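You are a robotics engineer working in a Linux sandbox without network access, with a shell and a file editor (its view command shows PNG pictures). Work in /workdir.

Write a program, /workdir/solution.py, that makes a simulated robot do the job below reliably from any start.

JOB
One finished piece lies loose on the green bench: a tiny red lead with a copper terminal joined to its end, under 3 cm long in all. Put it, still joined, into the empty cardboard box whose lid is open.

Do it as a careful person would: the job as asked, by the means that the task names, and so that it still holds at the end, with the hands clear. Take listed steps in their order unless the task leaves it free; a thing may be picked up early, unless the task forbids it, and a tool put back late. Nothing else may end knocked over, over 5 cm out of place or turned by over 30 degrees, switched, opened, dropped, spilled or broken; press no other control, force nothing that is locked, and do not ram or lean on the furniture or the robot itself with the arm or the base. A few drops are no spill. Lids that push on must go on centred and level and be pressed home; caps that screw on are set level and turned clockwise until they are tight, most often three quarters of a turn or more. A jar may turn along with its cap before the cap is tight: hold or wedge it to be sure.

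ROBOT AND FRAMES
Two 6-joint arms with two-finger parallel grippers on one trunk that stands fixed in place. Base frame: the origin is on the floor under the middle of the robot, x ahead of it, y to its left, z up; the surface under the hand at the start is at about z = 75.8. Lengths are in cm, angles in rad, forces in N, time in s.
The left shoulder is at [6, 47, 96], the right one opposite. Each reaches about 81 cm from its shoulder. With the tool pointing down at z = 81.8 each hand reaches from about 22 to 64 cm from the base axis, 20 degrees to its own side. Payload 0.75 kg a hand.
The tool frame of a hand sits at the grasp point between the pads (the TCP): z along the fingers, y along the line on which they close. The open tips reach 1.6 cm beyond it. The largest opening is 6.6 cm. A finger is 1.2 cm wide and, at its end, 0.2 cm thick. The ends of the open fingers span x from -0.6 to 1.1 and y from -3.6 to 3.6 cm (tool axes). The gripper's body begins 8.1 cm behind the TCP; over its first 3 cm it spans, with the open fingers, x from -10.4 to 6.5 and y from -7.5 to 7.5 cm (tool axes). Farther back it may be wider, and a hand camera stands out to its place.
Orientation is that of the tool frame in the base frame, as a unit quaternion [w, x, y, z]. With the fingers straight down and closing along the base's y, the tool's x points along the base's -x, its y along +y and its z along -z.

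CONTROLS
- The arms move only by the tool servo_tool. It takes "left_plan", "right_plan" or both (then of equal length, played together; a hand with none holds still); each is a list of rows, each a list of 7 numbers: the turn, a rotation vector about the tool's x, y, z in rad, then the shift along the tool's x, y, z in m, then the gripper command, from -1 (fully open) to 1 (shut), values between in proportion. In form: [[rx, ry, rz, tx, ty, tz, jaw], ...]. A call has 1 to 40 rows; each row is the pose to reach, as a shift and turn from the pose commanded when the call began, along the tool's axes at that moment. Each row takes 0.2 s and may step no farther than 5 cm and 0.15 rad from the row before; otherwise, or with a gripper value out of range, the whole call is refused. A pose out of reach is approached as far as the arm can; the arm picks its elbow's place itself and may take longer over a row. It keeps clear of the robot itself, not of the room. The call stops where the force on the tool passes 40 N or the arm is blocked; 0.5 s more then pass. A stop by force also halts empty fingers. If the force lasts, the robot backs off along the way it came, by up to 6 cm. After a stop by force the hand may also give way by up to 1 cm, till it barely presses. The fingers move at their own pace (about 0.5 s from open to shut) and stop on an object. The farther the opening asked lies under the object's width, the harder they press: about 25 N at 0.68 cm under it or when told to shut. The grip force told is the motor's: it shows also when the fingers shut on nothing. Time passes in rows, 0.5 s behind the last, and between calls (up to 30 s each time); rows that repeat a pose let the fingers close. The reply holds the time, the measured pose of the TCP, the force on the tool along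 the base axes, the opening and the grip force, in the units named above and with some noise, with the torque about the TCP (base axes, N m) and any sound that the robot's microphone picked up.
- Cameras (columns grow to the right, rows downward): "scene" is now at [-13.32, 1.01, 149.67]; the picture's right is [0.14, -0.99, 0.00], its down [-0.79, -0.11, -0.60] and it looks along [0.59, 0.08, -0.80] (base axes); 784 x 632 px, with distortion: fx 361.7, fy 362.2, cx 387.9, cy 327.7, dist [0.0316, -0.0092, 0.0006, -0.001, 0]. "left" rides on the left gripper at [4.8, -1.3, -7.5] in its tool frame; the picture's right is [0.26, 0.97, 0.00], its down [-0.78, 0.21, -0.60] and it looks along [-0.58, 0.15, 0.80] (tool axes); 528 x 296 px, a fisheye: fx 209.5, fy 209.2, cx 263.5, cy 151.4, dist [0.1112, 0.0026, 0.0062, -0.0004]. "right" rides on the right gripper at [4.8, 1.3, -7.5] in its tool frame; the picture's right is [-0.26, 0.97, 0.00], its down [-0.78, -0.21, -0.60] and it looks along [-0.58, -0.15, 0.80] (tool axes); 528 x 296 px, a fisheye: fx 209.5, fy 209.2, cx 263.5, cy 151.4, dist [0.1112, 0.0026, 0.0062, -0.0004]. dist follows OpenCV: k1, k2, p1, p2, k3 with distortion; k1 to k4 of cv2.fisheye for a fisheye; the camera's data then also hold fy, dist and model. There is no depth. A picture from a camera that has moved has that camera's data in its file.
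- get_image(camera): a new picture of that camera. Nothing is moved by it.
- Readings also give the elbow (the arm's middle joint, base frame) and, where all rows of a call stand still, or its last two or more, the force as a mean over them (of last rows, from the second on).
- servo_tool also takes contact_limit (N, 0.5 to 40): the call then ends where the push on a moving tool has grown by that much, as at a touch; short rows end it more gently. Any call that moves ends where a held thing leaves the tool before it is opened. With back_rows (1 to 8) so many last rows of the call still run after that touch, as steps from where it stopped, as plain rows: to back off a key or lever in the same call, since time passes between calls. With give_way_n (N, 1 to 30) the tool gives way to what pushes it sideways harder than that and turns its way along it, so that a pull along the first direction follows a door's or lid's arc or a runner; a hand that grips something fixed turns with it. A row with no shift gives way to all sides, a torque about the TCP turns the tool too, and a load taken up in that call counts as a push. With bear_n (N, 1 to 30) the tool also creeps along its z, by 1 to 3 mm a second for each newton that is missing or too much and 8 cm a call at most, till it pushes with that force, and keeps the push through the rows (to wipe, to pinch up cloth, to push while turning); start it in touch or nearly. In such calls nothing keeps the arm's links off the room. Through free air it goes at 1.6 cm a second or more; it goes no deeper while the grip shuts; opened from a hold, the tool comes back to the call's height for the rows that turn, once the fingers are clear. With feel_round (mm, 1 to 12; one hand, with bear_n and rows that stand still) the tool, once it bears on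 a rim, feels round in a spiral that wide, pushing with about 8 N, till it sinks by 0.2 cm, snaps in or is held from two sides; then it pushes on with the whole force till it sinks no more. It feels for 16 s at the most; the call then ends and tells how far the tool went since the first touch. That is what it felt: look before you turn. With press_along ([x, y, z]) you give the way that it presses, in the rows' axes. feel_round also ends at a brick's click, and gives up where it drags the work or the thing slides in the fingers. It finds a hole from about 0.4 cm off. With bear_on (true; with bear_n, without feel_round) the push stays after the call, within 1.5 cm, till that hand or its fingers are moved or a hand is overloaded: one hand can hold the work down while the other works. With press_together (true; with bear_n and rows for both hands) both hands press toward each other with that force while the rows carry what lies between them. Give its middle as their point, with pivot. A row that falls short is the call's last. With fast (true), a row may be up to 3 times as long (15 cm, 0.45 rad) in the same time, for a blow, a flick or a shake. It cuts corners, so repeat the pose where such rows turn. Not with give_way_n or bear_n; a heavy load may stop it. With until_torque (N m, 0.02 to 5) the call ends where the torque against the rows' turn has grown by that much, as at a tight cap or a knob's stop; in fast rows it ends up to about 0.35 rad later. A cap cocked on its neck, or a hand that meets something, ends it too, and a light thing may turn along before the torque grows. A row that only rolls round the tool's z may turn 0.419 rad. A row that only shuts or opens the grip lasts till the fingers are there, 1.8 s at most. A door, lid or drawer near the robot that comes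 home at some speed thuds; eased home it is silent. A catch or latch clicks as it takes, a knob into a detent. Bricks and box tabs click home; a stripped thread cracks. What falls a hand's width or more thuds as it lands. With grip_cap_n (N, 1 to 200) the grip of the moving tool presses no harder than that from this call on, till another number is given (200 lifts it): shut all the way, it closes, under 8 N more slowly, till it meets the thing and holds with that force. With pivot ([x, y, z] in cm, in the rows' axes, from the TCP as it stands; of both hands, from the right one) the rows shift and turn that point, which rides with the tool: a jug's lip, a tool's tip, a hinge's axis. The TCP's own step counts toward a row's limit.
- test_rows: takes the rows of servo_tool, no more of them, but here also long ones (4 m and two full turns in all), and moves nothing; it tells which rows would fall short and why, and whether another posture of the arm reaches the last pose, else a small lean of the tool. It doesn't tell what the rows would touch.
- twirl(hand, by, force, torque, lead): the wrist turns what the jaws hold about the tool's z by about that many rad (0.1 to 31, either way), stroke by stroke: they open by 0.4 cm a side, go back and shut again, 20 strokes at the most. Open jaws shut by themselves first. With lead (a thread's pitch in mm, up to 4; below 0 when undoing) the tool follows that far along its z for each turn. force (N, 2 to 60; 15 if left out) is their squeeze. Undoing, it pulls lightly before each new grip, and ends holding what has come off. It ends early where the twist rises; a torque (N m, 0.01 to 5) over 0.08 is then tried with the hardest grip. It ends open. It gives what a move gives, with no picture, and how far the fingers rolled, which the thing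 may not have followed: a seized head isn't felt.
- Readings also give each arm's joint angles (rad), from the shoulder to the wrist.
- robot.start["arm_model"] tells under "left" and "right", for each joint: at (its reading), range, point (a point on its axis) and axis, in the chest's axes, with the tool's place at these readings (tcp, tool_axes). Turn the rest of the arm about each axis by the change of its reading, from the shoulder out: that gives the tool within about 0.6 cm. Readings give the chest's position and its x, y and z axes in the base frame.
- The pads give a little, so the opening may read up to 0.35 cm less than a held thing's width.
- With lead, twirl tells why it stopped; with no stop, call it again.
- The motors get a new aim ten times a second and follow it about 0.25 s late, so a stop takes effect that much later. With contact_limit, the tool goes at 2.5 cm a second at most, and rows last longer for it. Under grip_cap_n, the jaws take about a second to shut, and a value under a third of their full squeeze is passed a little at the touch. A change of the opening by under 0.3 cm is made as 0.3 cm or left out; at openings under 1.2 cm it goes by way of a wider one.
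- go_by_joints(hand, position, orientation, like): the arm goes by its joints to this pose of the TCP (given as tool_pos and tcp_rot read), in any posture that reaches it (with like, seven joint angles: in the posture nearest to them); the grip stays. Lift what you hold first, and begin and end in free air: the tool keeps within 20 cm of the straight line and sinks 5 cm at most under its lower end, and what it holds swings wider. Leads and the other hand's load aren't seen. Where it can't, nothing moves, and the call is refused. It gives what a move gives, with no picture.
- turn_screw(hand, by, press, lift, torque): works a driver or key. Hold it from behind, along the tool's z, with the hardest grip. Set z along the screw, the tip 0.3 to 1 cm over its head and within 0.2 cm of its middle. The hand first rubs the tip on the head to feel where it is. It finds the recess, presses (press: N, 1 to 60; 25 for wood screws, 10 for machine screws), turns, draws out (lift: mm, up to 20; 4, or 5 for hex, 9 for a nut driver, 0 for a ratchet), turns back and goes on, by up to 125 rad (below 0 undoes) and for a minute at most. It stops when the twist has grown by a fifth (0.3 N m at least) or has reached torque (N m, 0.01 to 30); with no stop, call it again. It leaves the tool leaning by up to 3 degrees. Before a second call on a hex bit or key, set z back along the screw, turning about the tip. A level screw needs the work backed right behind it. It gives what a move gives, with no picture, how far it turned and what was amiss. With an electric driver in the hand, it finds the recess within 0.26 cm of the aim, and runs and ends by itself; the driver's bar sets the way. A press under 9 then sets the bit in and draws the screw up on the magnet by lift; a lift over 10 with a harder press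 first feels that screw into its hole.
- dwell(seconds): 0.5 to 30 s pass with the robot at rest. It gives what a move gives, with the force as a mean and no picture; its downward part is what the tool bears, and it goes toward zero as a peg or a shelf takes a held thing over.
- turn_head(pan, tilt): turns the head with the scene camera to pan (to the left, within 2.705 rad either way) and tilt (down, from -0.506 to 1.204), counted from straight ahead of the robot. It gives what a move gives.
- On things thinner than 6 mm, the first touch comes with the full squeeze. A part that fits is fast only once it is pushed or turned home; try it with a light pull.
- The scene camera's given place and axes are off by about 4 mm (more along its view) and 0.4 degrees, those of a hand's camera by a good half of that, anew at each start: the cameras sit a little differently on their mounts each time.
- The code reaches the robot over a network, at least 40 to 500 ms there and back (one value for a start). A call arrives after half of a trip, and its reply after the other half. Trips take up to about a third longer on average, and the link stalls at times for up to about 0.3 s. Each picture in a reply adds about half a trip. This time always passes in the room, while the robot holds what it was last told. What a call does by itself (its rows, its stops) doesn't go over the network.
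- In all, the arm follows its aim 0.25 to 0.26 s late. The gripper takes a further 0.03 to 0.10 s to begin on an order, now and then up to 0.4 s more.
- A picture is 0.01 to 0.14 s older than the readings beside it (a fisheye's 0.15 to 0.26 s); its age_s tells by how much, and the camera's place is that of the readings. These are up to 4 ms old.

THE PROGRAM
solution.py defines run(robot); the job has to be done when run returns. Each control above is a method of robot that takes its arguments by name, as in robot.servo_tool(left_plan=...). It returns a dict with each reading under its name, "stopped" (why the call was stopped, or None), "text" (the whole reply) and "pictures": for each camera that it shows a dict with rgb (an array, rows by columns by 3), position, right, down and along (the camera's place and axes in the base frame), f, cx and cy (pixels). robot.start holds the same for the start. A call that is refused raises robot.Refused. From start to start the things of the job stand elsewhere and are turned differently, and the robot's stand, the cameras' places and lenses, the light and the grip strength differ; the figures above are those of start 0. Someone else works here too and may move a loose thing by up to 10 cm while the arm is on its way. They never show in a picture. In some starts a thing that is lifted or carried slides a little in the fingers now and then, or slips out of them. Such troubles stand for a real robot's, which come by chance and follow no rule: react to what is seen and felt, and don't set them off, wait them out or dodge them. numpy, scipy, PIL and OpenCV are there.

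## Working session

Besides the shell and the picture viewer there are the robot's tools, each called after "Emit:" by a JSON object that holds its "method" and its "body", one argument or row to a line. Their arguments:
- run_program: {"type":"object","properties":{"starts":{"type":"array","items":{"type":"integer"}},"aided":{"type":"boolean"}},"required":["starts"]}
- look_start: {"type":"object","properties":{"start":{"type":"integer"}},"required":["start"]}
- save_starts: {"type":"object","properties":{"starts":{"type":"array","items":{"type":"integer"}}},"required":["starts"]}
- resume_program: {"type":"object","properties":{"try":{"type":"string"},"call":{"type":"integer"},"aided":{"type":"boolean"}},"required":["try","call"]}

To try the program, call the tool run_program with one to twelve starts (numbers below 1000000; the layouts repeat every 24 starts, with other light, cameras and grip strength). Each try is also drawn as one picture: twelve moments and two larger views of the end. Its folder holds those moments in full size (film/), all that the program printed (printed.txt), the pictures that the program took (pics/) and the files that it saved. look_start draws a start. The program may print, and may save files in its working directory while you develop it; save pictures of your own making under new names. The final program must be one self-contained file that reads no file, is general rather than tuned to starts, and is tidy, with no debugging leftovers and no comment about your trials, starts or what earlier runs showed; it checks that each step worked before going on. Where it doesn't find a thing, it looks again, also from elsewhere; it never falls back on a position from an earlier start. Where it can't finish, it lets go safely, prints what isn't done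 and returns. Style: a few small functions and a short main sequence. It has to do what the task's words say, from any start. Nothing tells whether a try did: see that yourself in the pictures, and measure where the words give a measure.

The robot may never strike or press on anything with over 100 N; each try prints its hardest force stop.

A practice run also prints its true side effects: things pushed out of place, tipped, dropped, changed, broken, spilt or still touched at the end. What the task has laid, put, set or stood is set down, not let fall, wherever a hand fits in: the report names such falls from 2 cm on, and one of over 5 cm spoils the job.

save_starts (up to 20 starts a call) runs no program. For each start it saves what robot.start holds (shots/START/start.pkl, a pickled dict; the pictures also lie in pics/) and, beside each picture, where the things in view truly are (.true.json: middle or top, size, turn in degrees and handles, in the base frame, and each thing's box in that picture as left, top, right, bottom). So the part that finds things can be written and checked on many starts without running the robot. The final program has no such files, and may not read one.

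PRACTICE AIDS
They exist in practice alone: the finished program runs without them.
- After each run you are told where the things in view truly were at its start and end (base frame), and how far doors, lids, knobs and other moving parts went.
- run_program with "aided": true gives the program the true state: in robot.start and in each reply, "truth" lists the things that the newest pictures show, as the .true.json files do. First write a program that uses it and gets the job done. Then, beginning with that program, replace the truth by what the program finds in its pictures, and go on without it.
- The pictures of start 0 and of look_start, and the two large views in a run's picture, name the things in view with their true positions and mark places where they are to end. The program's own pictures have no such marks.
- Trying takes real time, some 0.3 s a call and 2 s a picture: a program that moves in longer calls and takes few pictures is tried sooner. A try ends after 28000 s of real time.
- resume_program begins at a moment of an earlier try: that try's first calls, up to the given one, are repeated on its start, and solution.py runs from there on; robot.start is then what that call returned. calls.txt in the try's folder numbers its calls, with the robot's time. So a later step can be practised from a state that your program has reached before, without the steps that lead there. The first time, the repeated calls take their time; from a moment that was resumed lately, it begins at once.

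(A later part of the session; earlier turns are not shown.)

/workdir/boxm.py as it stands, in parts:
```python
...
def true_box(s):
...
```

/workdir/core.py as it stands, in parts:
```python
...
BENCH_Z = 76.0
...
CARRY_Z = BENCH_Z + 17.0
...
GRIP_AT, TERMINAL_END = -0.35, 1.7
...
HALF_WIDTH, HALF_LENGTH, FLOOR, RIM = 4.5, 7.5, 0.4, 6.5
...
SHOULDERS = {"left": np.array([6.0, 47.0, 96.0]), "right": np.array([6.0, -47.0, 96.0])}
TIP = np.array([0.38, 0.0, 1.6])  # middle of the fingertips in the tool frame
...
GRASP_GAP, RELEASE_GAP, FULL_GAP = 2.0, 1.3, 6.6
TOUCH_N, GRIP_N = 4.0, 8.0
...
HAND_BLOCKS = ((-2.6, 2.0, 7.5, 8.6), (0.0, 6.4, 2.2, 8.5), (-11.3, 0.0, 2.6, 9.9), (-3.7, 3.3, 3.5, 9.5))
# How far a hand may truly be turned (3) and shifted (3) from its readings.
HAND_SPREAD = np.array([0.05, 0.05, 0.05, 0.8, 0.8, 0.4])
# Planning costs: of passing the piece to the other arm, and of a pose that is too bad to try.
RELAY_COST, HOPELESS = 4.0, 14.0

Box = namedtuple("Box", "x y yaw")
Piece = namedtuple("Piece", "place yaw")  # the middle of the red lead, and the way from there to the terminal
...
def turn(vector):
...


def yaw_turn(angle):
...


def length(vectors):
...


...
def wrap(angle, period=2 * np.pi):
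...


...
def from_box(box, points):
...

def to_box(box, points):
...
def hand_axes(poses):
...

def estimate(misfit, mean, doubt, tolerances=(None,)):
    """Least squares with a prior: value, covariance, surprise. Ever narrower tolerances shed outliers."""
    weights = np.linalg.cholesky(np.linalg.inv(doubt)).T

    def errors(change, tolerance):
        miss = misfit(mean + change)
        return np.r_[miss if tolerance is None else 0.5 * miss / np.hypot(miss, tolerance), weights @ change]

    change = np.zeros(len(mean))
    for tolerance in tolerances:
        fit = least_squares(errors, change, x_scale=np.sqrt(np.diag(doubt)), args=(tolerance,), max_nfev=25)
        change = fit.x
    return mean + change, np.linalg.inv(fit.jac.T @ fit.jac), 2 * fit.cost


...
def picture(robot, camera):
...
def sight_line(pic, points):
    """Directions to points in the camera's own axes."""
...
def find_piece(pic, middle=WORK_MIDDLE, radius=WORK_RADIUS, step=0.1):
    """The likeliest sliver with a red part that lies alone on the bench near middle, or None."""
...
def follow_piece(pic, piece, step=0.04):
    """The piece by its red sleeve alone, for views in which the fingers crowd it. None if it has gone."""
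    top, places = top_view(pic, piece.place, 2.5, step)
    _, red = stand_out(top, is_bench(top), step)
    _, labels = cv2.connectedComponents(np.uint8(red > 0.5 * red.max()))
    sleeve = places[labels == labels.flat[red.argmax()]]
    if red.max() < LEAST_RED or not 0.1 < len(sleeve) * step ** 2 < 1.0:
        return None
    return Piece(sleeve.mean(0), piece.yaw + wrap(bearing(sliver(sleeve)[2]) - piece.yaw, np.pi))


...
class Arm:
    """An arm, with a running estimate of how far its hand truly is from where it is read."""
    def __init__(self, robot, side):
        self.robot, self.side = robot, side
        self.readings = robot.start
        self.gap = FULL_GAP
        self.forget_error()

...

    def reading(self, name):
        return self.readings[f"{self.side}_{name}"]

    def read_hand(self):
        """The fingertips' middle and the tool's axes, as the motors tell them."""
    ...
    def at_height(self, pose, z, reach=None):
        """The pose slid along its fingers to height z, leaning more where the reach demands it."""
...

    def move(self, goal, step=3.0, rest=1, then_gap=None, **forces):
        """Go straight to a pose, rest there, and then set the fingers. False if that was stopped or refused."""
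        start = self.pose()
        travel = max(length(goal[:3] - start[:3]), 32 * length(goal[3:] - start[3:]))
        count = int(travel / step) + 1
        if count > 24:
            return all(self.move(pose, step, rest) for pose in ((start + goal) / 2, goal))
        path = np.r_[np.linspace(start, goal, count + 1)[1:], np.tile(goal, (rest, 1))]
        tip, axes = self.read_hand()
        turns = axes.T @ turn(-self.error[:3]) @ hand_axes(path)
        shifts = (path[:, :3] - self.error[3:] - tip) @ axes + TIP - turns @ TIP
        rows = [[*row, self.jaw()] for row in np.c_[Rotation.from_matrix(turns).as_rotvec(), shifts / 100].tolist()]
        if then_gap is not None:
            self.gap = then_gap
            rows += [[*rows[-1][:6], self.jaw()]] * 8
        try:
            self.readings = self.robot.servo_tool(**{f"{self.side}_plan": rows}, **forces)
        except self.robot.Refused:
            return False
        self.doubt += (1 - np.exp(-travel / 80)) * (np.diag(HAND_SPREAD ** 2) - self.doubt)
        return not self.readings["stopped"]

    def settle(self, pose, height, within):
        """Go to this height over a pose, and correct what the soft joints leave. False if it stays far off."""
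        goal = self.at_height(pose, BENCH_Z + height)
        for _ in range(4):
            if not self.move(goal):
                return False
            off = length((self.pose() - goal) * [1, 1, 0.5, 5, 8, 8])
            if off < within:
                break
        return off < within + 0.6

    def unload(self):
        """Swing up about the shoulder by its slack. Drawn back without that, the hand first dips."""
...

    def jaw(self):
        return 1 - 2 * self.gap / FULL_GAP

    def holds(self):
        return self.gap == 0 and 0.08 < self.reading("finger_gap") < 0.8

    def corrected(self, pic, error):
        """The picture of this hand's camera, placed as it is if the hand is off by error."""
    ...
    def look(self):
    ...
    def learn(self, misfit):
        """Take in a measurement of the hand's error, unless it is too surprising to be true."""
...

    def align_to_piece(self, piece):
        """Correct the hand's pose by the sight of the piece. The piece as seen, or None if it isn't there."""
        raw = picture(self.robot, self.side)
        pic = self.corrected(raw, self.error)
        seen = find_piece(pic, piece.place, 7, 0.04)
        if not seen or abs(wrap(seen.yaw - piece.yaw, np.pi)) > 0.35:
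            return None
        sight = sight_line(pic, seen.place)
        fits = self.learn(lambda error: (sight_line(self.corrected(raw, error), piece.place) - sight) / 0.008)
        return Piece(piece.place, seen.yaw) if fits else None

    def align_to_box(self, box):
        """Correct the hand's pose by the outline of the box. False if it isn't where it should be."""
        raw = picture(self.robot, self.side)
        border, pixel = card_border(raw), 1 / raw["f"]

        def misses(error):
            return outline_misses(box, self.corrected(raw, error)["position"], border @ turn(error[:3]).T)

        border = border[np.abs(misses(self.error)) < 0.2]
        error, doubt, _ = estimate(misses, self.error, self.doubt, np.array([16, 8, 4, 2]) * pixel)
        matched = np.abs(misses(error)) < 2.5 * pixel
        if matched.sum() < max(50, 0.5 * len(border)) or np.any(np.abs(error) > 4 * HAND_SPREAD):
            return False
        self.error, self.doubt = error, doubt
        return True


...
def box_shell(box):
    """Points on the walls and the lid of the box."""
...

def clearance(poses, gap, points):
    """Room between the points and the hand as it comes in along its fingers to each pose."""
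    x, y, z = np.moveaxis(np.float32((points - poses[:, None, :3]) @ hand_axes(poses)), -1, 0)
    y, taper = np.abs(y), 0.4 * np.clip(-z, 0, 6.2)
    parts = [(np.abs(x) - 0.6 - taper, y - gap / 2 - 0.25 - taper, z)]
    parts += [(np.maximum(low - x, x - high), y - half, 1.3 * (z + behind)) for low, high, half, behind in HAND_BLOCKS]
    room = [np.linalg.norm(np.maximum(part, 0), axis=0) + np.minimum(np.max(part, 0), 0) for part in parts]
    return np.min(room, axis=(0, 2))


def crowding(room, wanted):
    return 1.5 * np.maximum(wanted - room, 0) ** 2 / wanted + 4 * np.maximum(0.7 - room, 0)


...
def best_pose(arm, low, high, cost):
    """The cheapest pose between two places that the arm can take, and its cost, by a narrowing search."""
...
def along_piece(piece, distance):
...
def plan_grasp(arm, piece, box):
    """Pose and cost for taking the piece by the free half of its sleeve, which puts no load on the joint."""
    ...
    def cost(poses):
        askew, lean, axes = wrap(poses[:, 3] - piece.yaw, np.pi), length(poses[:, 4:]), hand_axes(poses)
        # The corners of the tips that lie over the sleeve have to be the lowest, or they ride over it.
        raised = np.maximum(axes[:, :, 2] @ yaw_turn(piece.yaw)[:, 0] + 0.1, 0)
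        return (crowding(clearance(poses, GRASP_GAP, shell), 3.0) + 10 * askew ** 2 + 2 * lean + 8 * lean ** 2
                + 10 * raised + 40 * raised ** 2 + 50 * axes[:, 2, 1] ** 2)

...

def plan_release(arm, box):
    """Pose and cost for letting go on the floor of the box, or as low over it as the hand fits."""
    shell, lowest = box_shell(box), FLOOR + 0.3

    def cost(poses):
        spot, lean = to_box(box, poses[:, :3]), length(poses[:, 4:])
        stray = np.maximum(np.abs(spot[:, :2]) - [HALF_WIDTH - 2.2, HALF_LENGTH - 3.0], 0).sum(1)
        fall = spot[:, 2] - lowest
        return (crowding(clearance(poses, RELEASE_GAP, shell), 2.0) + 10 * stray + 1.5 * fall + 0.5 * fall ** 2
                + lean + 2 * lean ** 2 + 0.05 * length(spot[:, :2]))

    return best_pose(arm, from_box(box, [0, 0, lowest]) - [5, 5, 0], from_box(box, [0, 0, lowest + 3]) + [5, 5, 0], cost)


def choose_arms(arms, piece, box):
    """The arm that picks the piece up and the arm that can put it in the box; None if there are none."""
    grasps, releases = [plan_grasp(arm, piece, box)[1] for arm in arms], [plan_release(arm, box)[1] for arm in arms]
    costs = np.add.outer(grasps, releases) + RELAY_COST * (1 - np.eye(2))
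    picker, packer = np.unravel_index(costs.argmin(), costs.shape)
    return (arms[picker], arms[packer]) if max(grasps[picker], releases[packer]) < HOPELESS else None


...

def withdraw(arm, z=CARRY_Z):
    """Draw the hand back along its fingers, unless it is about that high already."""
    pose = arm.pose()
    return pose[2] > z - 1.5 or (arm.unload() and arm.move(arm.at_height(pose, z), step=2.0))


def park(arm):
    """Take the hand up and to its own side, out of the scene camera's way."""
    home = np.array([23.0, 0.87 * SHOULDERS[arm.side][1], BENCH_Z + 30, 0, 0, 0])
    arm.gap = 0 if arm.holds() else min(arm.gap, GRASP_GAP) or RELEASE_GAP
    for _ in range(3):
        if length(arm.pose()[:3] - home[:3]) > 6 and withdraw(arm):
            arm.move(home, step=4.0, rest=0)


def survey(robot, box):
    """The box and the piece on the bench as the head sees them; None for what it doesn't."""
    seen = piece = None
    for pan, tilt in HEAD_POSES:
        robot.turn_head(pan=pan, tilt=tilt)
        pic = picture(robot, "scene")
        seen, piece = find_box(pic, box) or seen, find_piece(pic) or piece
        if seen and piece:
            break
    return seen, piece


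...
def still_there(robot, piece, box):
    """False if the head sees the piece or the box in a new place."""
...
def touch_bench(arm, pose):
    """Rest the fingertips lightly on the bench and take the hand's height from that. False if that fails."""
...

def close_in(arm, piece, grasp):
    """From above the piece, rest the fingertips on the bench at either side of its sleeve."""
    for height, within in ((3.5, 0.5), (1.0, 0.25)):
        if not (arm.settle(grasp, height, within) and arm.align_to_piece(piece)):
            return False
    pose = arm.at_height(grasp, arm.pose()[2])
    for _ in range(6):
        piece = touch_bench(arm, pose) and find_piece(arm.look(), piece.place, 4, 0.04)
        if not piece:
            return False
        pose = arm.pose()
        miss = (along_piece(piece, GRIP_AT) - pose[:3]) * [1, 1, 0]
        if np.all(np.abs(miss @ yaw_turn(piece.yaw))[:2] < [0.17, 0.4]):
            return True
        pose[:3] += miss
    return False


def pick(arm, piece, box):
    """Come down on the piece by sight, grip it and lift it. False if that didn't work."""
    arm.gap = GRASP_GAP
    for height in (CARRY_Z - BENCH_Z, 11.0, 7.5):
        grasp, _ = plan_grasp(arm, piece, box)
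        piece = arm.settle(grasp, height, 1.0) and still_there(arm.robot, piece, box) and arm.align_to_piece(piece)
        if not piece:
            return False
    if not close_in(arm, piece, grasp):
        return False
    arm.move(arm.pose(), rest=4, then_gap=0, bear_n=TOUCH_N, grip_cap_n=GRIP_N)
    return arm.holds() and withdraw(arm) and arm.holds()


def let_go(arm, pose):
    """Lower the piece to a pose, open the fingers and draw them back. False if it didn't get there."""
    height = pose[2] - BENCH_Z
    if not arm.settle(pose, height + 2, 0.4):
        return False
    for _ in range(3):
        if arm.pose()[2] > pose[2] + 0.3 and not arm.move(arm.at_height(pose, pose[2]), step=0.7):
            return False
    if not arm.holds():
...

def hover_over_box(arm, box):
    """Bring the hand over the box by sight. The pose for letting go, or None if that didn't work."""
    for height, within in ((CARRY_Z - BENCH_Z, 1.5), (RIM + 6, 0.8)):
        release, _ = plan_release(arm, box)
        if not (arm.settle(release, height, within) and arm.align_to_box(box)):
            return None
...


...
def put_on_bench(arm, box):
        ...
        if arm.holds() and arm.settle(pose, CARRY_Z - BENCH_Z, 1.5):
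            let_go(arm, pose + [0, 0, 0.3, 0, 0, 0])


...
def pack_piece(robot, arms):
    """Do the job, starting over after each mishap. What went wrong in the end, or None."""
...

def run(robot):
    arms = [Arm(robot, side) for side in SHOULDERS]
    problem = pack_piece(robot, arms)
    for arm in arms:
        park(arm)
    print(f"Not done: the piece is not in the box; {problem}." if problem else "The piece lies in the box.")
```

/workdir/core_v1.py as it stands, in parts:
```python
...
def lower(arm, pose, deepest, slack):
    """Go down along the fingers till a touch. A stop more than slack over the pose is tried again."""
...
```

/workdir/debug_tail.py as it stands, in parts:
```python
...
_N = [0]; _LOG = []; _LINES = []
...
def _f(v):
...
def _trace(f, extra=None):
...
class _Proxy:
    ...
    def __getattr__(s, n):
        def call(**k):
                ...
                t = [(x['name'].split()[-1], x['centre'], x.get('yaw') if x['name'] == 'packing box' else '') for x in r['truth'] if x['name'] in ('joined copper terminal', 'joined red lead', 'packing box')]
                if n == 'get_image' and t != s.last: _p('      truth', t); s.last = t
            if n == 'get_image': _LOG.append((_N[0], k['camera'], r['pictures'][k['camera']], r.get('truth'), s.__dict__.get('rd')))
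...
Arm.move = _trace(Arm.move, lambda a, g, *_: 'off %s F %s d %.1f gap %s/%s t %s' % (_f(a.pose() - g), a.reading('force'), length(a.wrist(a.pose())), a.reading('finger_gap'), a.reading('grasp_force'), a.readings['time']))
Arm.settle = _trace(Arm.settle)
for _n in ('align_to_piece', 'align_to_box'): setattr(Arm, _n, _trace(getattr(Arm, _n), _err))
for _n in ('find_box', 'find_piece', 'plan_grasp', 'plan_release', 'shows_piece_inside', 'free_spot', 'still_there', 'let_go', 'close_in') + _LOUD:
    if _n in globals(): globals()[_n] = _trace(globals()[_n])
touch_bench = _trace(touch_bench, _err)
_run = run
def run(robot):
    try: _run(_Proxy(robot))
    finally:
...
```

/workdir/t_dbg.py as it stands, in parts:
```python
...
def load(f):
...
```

```bash
cd /workdir && python - <<'EOF'
s=open('core.py').read()
def rep(a,b,n=1):
    global s
    assert s.count(a)==n,(s.count(a),a)
    s=s.replace(a,b)
def between(a,b,new):
    global s
    i=s.index(a); j=s.index(b,i); s=s[:i]+new+s[j:]

rep('np.uint8(red > 0.5 * red.max())','np.uint8(red > 0.6 * red.max())')
rep('''def estimate(misfit''','''def jaw(gap):
    return 1 - 2 * gap / FULL_GAP


def estimate(misfit''')
rep('''# How far a hand may truly be turned (3) and shifted (3) from its readings.
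HAND_SPREAD = np.array([0.05, 0.05, 0.05, 0.8, 0.8, 0.4])
''','''# How far a hand may truly be turned (3) and shifted (3) from its readings.
HAND_SPREAD = np.array([0.05, 0.05, 0.05, 0.8, 0.8, 0.4])
FULL_DOUBT = np.diag(HAND_SPREAD ** 2)
''')
between('''        self.readings = robot.start
''','''    def reading(self''','''        self.readings, self.sounds = robot.start, []
        self.error, self.doubt = np.zeros(6), FULL_DOUBT
        self.gap = FULL_GAP
        self.overhang = np.zeros(3)  # from the fingertips to the held terminal's end, in the tool frame

''')
between('''    def move(self''','''    def settle(self''','''    def servo(self, rows, **options):
        """Play rows and listen. False if they were stopped or refused."""
        try:
            self.readings = self.robot.servo_tool(**{f"{self.side}_plan": rows}, **options)
        except self.robot.Refused:
            return False
        self.sounds += re.findall(r"\\b(?:pop|snap)\\b", self.readings["text"])
        return not self.readings["stopped"]

    def move(self, goal, step=3.0, rest=1, **options):
        """Go straight to a pose and rest there for some rows. False if that didn't run to its end."""
        start = self.pose()
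        travel = max(length(goal[:3] - start[:3]), 32 * length(goal[3:] - start[3:]))
        count = int(travel / step) + 1
        if count > 24:
            return all(self.move(pose, step, rest) for pose in ((start + goal) / 2, goal))
        path = np.r_[np.linspace(start, goal, count + 1)[1:], np.tile(goal, (rest, 1))]
        tip, axes = self.read_hand()
        turns = axes.T @ turn(-self.error[:3]) @ hand_axes(path)
        shifts = (path[:, :3] - self.error[3:] - tip) @ axes + TIP - turns @ TIP
        self.doubt = self.doubt + (1 - np.exp(-travel / 80)) * (FULL_DOUBT - self.doubt)
        rows = np.c_[Rotation.from_matrix(turns).as_rotvec(), shifts / 100, np.full(len(path), jaw(self.gap))]
        return self.servo(rows.tolist(), **options)

    def set_fingers(self, *gaps):
        """Take the fingers gently through these openings, with the hand at rest."""
        self.gap = gaps[-1]
        self.servo([[0.0] * 6 + [jaw(gap)] for gap in gaps], grip_cap_n=GRIP_N)

''')
rep('''    def jaw(self):
        return 1 - 2 * self.gap / FULL_GAP

''','')
rep('0.08 < self.reading("finger_gap") < 0.8','0.08 < self.reading("finger_gap") < 0.6')
between('''    def align_to_piece(self''','''    def align_to_box''','''    def align_to_piece(self, piece):
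        """Correct the hand's pose by the sight of the piece. The piece as seen, or None if it isn't there."""
        raw = picture(self.robot, self.side)
        pic = self.corrected(raw, self.error)
        seen = follow_piece(pic, piece) if self.pose()[2] < BENCH_Z + 5 else find_piece(pic, piece.place, 7, 0.04)
        if not seen or abs(wrap(seen.yaw - piece.yaw, np.pi)) > 0.35:
            return None
        sight = sight_line(pic, seen.place)
        for _ in range(2):
            if self.learn(lambda error: (sight_line(self.corrected(raw, error), piece.place) - sight) / 0.008):
                return Piece(piece.place, seen.yaw)
            self.doubt = FULL_DOUBT
        return None

''')
between('def clearance(','def crowding(','''def clearance(poses, gap, points, overhang=(0.0, 0.0, 0.0)):
    """Room between the points and the hand, with what it holds, as it comes in along its fingers to each pose."""
    x, y, z = np.moveaxis(np.float32((points - poses[:, None, :3]) @ hand_axes(poses)), -1, 0)
    y, taper = np.abs(y), 0.4 * np.clip(-z, 0, 6.2)
    parts = [(np.abs(x) - 0.6 - taper, y - gap / 2 - 0.25 - taper, z),
             (np.abs(x - overhang[0] / 2) - abs(overhang[0]) / 2, y - 0.4, z - max(overhang[2], 0))]
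    parts += [(np.maximum(low - x, x - high), y - half, 1.3 * (z + behind)) for low, high, half, behind in HAND_BLOCKS]
    room = [np.linalg.norm(np.maximum(part, 0), axis=0) + np.minimum(np.max(part, 0), 0) for part in parts]
    return np.min(room, axis=(0, 2))


''')
rep('[:, 0] + 0.1, 0)','[:, 0] + 0.09, 0)')
between('def plan_release(','def choose_arms(','''def plan_release(arm, box):
    """Pose and cost for letting go on the floor of the box, or as low over it as the hand fits."""
    shell, lowest, overhang = box_shell(box), FLOOR + 0.4, arm.overhang * arm.holds()

    def cost(poses):
        tip, end = to_box(box, poses[:, :3]), to_box(box, poses[:, :3] + hand_axes(poses) @ overhang)
        stray = np.maximum(np.abs([tip, end])[..., :2] - [HALF_WIDTH - 2.2, HALF_LENGTH - 2.5], 0).sum((0, 2))
        # The terminal must not be the first to meet the floor: that would bend the joint.
        droop = np.maximum(lowest + 0.3 - end[:, 2], 0) * arm.holds()
        fall, lean = tip[:, 2] - lowest, length(poses[:, 4:])
        return (crowding(clearance(poses, RELEASE_GAP, shell, overhang), 2.0) + 10 * (stray + droop)
                + 1.5 * fall + 0.5 * fall ** 2 + lean + 2 * lean ** 2 + 0.05 * length((tip + end)[:, :2] / 2))

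    middle = from_box(box, [0, 0, lowest])
    return best_pose(arm, middle - [5, 5, 0], middle + [5, 5, 3], cost)


''')
between('def withdraw(','def survey(','''def withdraw(arm, z=CARRY_Z):
    """Draw the hand back along its fingers to about this height. False if it stays lower."""
    pose = arm.pose()
    for _ in range(3):
        if arm.pose()[2] < z - 1.5 and arm.unload():
            arm.move(arm.at_height(pose, z), step=2.0)
    return arm.pose()[2] >= z - 1.5


def park(arm):
    """Take the hand up and to its own side, out of the scene camera's way."""
    home = np.array([23.0, 0.87 * SHOULDERS[arm.side][1], BENCH_Z + 30, 0, 0, 0])
    if not arm.holds():
        arm.gap = GRASP_GAP
    for _ in range(3):
        if length(arm.pose()[:3] - home[:3]) > 6 and withdraw(arm):
            arm.move(home, step=4.0, rest=0)


''')
between('def close_in(','def hover_over_box(','''def close_in(arm, piece, grasp):
    """From above the piece, rest the fingertips on the bench at either side of its sleeve. The piece, or None."""
    for height, within in ((3.5, 0.5), (1.0, 0.25)):
        if not (arm.settle(grasp, height, within) and arm.align_to_piece(piece)):
            return None
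    pose = arm.at_height(grasp, arm.pose()[2])
    for _ in range(8):
        piece = touch_bench(arm, pose) and follow_piece(arm.look(), piece)
        if not piece:
            return None
        pose = arm.pose()
        miss = (along_piece(piece, GRIP_AT) - pose[:3]) * [1, 1, 0]
        if np.all(np.abs(miss @ yaw_turn(piece.yaw))[:2] < [0.22, 0.42]):
            return piece
        pose[:3] += 1.5 * miss
    return None


def grip(arm, piece):
    """Shut the fingers by stages, so that they straighten the piece before they squeeze it."""
    arm.overhang = (TERMINAL_END - GRIP_AT) * yaw_turn(piece.yaw)[:, 0] @ hand_axes(arm.pose()) * [1, 0, 1]
    arm.set_fingers(1.15, 0.7, 0, 0, 0)
    for _ in range(3):
        if arm.reading("finger_gap") > 0.45:
            arm.set_fingers(0, 0, 0)
    return arm.holds()


def pick(arm, piece, box):
    """Come down on the piece by sight, grip it and lift it. False if that didn't work."""
    arm.gap = GRASP_GAP
    for height in (CARRY_Z - BENCH_Z, 11.0, 7.5):
        grasp, _ = plan_grasp(arm, piece, box)
        piece = arm.settle(grasp, height, 1.0) and still_there(arm.robot, piece, box) and arm.align_to_piece(piece)
        if not piece:
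            return False
    piece = close_in(arm, piece, grasp)
    return bool(piece) and grip(arm, piece) and withdraw(arm) and arm.holds()


def let_go(arm, pose):
    """Lower the piece to a pose and open the fingers there. False if it didn't get that low."""
    if not arm.settle(pose, pose[2] - BENCH_Z + 2, 0.4):
        return False
    for _ in range(3):
        if arm.pose()[2] > pose[2] + 0.3:
            arm.move(arm.at_height(pose, pose[2]), step=0.7)
    if not arm.holds() or arm.pose()[2] > pose[2] + 1.0:
        return False
    arm.set_fingers(RELEASE_GAP, RELEASE_GAP, RELEASE_GAP)
    return True


''')
rep('let_go(arm, pose + [0, 0, 0.3, 0, 0, 0])','let_go(arm, pose + [0, 0, 0.6, 0, 0, 0])')
between('def run(robot):','    print(f"Not done','''def run(robot):
    arms = [Arm(robot, side) for side in SHOULDERS]
    problem = pack_piece(robot, arms)
    for arm in arms:
        park(arm)
    if any(arm.sounds[-1:] == ["pop"] for arm in arms):
        problem = "its terminal was heard to come off"
''')
rep('print(f"Not done: the piece is not in the box; {problem}." if','print(f"Not done: the joined piece is not in the box; {problem}." if')
open('core.py','w').write(s)
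EOF
cat > t_plan2.py <<'EOF'
from core import *
import core,boxm,pickle,geo,sys
from multiprocessing import Pool
np.set_printoptions(suppress=True,precision=1)
class R:
    def __init__(s,k): s.start=pickle.load(open(f'shots/{k}/start.pkl','rb'))
def one(s):
    b=Box(*boxm.true_box(s)); piece=find_piece(geo.load(f'shots/{s}/pics/000_scene.png')); out=[]
    arms=[Arm(R(s),side) for side in SHOULDERS]
    ch=choose_arms(arms,piece,b)
    for arm in dict.fromkeys(ch):
        g,cg=plan_grasp(arm,piece,b); r0,c0=plan_release(arm,b); ax=hand_axes(g); d=yaw_turn(piece.yaw)[:,0]
        lean=lambda p:np.degrees(np.hypot(*p[4:]))
        line=f'{s:2d} {arm.side:5s} grasp {cg:4.1f} skew {np.degrees(wrap(g[3]-piece.yaw)):4.0f} dip {-np.degrees(ax[:,2]@d):3.0f} side {np.degrees(ax[2,1]):3.0f} room {clearance(g[None],GRASP_GAP,box_shell(b))[0]:4.1f} | rel0 {c0:4.1f}'
        arm.holds=lambda:True
        for flip in (1,-1):
            arm.overhang=2.05*d@ax*[flip,0,1]
            r,cr=plan_release(arm,b)
            line+=f' | {cr:4.1f} at {to_box(b,r[:3])} end {to_box(b,r[:3]+hand_axes(r)@arm.overhang)} lean {lean(r):3.0f} room {clearance(r[None],RELEASE_GAP,box_shell(b),arm.overhang)[0]:4.1f}'
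        out.append(line)
    return '\n'.join(out)
if __name__=='__main__':
    print('\n'.join(Pool(2).map(one,range(24))))
EOF
time python t_plan2.py
```

```text
 0 left  grasp  0.8 skew  178 dip   8 side  -3 room  8.5 | rel0  0.2 |  0.2 at [-0.1 -0.4  0.8] end [-2.1 -0.4  1.1] lean   0 room  1.6 |  0.2 at [ 0.1 -0.1  0.8] end [ 2.1 -0.1  1.1] lean   0 room  1.6
 1 right grasp  0.2 skew  180 dip   5 side   0 room  4.8 | rel0  0.8 |  1.0 at [ 0.  -0.7  0.9] end [-2.  -0.8  1.1] lean  17 room  1.4 |  0.9 at [ 0.3 -0.5  0.8] end [ 2.3 -0.5  1.1] lean  16 room  1.4
 2 right grasp  0.3 skew  180 dip   5 side   0 room  3.7 | rel0  0.6 |  0.8 at [-0.5 -2.8  0.9] end [-0.5 -4.9  1.1] lean   4 room  1.3 |  0.6 at [-0.3 -2.2  0.8] end [-0.3 -0.2  1.1] lean   4 room  1.2
 3 left  grasp  1.1 skew -174 dip  10 side  -3 room  2.3 | rel0  0.2 |  0.2 at [ 0.1 -0.3  0.8] end [ 2.1 -0.3  1.2] lean   0 room  1.6 |  0.2 at [ 0.1 -0.3  0.8] end [-1.9 -0.2  1.2] lean   0 room  1.6
 4 right grasp  0.2 skew -180 dip   5 side   0 room  3.2 | rel0  0.2 |  0.4 at [-0.1 -0.   0.9] end [-2.1 -0.   1.1] lean   1 room  1.6 |  0.4 at [ 0.2 -1.1  0.9] end [ 2.3 -1.1  1.1] lean   2 room  1.6
 5 right grasp  1.3 skew  178 dip   8 side   4 room  1.9 | rel0  0.4 |  0.5 at [0.2 0.1 0.9] end [-1.8  0.1  1.1] lean   2 room  1.6 |  0.4 at [0.3 1.  0.8] end [2.3 1.  1.2] lean   2 room  1.6
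 6 right grasp  0.7 skew -174 dip   5 side   2 room  2.3 | rel0  2.5 |  2.9 at [ 0.4 -0.4  1.2] end [-1.6 -0.4  1.3] lean  24 room  0.9 |  2.5 at [ 0.4 -0.9  0.9] end [0.4 0.9 1.8] lean  22 room  0.9
 7 right grasp  0.2 skew  180 dip   5 side  -0 room  7.1 | rel0  1.5 |  1.6 at [-0.1 -0.7  0.9] end [-2.1 -0.7  1.1] lean  19 room  1.2 |  1.4 at [-0.7 -1.2  0.8] end [-0.6  0.7  1.6] lean  19 room  1.1
 8 right grasp  0.6 skew   -0 dip   5 side  -0 room  3.0 | rel0  0.5 |  0.9 at [-1.3  0.8  0.8] end [-1.2  2.8  1.1] lean  11 room  1.3 |  1.0 at [-1.2 -1.9  0.8] end [-1.1 -4.   1.1] lean  11 room  1.2
 9 left  grasp  5.2 skew -167 dip  25 side   1 room  1.0 | rel0  0.1 |  0.2 at [ 0.  -0.   0.8] end [-1.8 -0.   1.7] lean   0 room  1.6 |  0.2 at [-0.  -0.   0.8] end [ 1.8 -0.   1.7] lean   0 room  1.6
10 right grasp  0.2 skew -180 dip   5 side  -0 room  4.0 | rel0  0.5 |  0.6 at [ 0.1 -2.5  0.9] end [ 2.2 -2.5  1.1] lean   1 room  1.6 |  0.5 at [-0.1 -1.5  0.8] end [-0.1  0.5  1.1] lean   4 room  1.3
11 right grasp  0.2 skew -180 dip   5 side  -0 room 16.3 | rel0  3.1 |  3.4 at [-2.2 -2.2  1.3] end [-2.3 -4.2  1.1] lean  24 room  0.9 |  3.1 at [-1.8 -1.6  1. ] end [-1.5  0.3  1.7] lean  25 room  0.7
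12 right grasp  1.2 skew -172 dip   5 side   3 room  1.9 | rel0  0.3 |  0.5 at [0.  0.1 0.9] end [2.1 0.1 1.1] lean   1 room  1.6 |  0.5 at [-0.1 -0.7  0.9] end [-2.1 -0.7  1.1] lean   0 room  1.6
13 right grasp  0.3 skew  180 dip   5 side   1 room  2.7 | rel0  0.3 |  0.5 at [ 0.3 -0.3  0.9] end [ 2.3 -0.3  1.1] lean   2 room  1.6 |  0.5 at [-0.2 -1.2  0.9] end [-2.3 -1.2  1.1] lean   2 room  1.6
14 left  grasp  1.0 skew  177 dip   9 side  -3 room  3.5 | rel0  0.2 |  0.2 at [-0.   0.7  0.8] end [-2.   0.7  1.1] lean   0 room  1.6 |  0.2 at [-0.   0.1  0.8] end [2.  0.1 1.1] lean   0 room  1.6
15 right grasp  0.3 skew  180 dip   6 side   0 room  2.8 | rel0  0.5 |  0.8 at [-1.1 -0.5  0.8] end [-1.  -2.5  1.1] lean   9 room  1.3 |  0.9 at [-1.3  0.1  0.8] end [-1.2  2.1  1.1] lean  11 room  1.3
16 left  grasp  2.2 skew  179 dip  11 side   5 room  1.5 | rel0  0.2 |  0.3 at [0.  2.1 0.8] end [-2.   2.1  1.2] lean   0 room  1.6 |  0.2 at [-0.   0.1  0.8] end [2.  0.1 1.2] lean   0 room  1.6
17 right grasp  0.2 skew  180 dip   5 side   0 room  4.1 | rel0  0.3 |  0.4 at [-0.2 -2.9  0.8] end [-2.3 -2.9  1.1] lean   3 room  1.6 |  0.4 at [ 0.2 -1.1  0.8] end [ 2.2 -1.1  1.1] lean   5 room  1.5
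18 right grasp  0.2 skew  180 dip   5 side  -0 room  4.7 | rel0  1.0 |  1.4 at [-1.7 -2.1  0.8] end [-1.6 -0.1  1.2] lean  15 room  1.2 |  1.1 at [-1.7 -2.   0.8] end [-1.6  0.   1.2] lean  16 room  1.2
19 left  grasp  0.9 skew  177 dip   8 side  -3 room  5.0 | rel0  0.2 |  0.3 at [0.1 0.8 0.8] end [2.1 0.8 1.1] lean   1 room  1.6 |  0.3 at [-0.   1.   0.8] end [-2.   1.   1.1] lean   0 room  1.6
20 left  grasp  6.3 skew -164 dip  24 side   2 room  0.7 | rel0  2.6 |  2.6 at [2.3 2.  1. ] end [0.3 2.  1.1] lean  23 room  1.0 |  3.0 at [2.3 2.9 0.8] end [2.  1.1 1.6] lean  22 room  0.8
21 right grasp  0.2 skew  179 dip   5 side   0 room  5.4 | rel0  0.3 |  0.5 at [-0.2  0.   0.9] end [-2.3  0.   1.1] lean   2 room  1.6 |  0.5 at [0.2 1.6 0.9] end [2.2 1.6 1.1] lean   2 room  1.6
22 right grasp  0.4 skew -177 dip   5 side   1 room  2.6 | rel0  0.2 |  0.4 at [-0.1 -1.9  0.9] end [-2.2 -1.9  1.1] lean   1 room  1.6 |  0.5 at [0.2 1.3 0.8] end [2.3 1.4 1.1] lean   8 room  1.4
23 left  grasp  1.3 skew    2 dip  13 side   0 room  2.5 | rel0  0.2 |  0.2 at [ 0.  -1.2  0.8] end [-2.  -1.2  1.2] lean   0 room  1.6 |  0.2 at [-0.1 -0.1  0.8] end [ 1.9 -0.1  1.2] lean   0 room  1.6
real	0m20.248s
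user	0m36.669s
sys	0m3.047s
```

```bash
cd /workdir && python - <<'EOF'
s=open('debug_tail.py').read()
s=s.replace("if n == 'get_image' and t != s.last:","if t != s.last:")
s=s.replace("Arm.settle = _trace(Arm.settle)","""Arm.settle = _trace(Arm.settle)
Arm.set_fingers = _trace(Arm.set_fingers, lambda a, *_: 'at %s gap %s/%s' % (_f(a.pose()), a.reading('finger_gap'), a.reading('grasp_force')))
_grip = grip
def grip(arm, piece):
    pose = arm.pose(); ax = hand_axes(pose); d = yaw_turn(piece.yaw); off = (pose[:3] - piece.place) @ d
    r = _grip(arm, piece)
    print('#%d grip %s at %.2f/%.2f skew %.0f dip %.0f side %.0f gap %.2f F %.0f' % (_N[0], arm.side, off[0], off[1], np.degrees(wrap(pose[3] - piece.yaw)), -np.degrees(ax[:, 2] @ d[:, 0]), np.degrees(ax[2, 1]), arm.reading('finger_gap'), arm.reading('grasp_force')))
    return r""")
s=s.replace("'find_piece', 'plan_grasp'","'find_piece', 'follow_piece', 'plan_grasp'")
open('debug_tail.py','w').write(s)
EOF
cat core.py debug_tail.py > solution.py && python -c "import solution"
```

```text
(no output)
```

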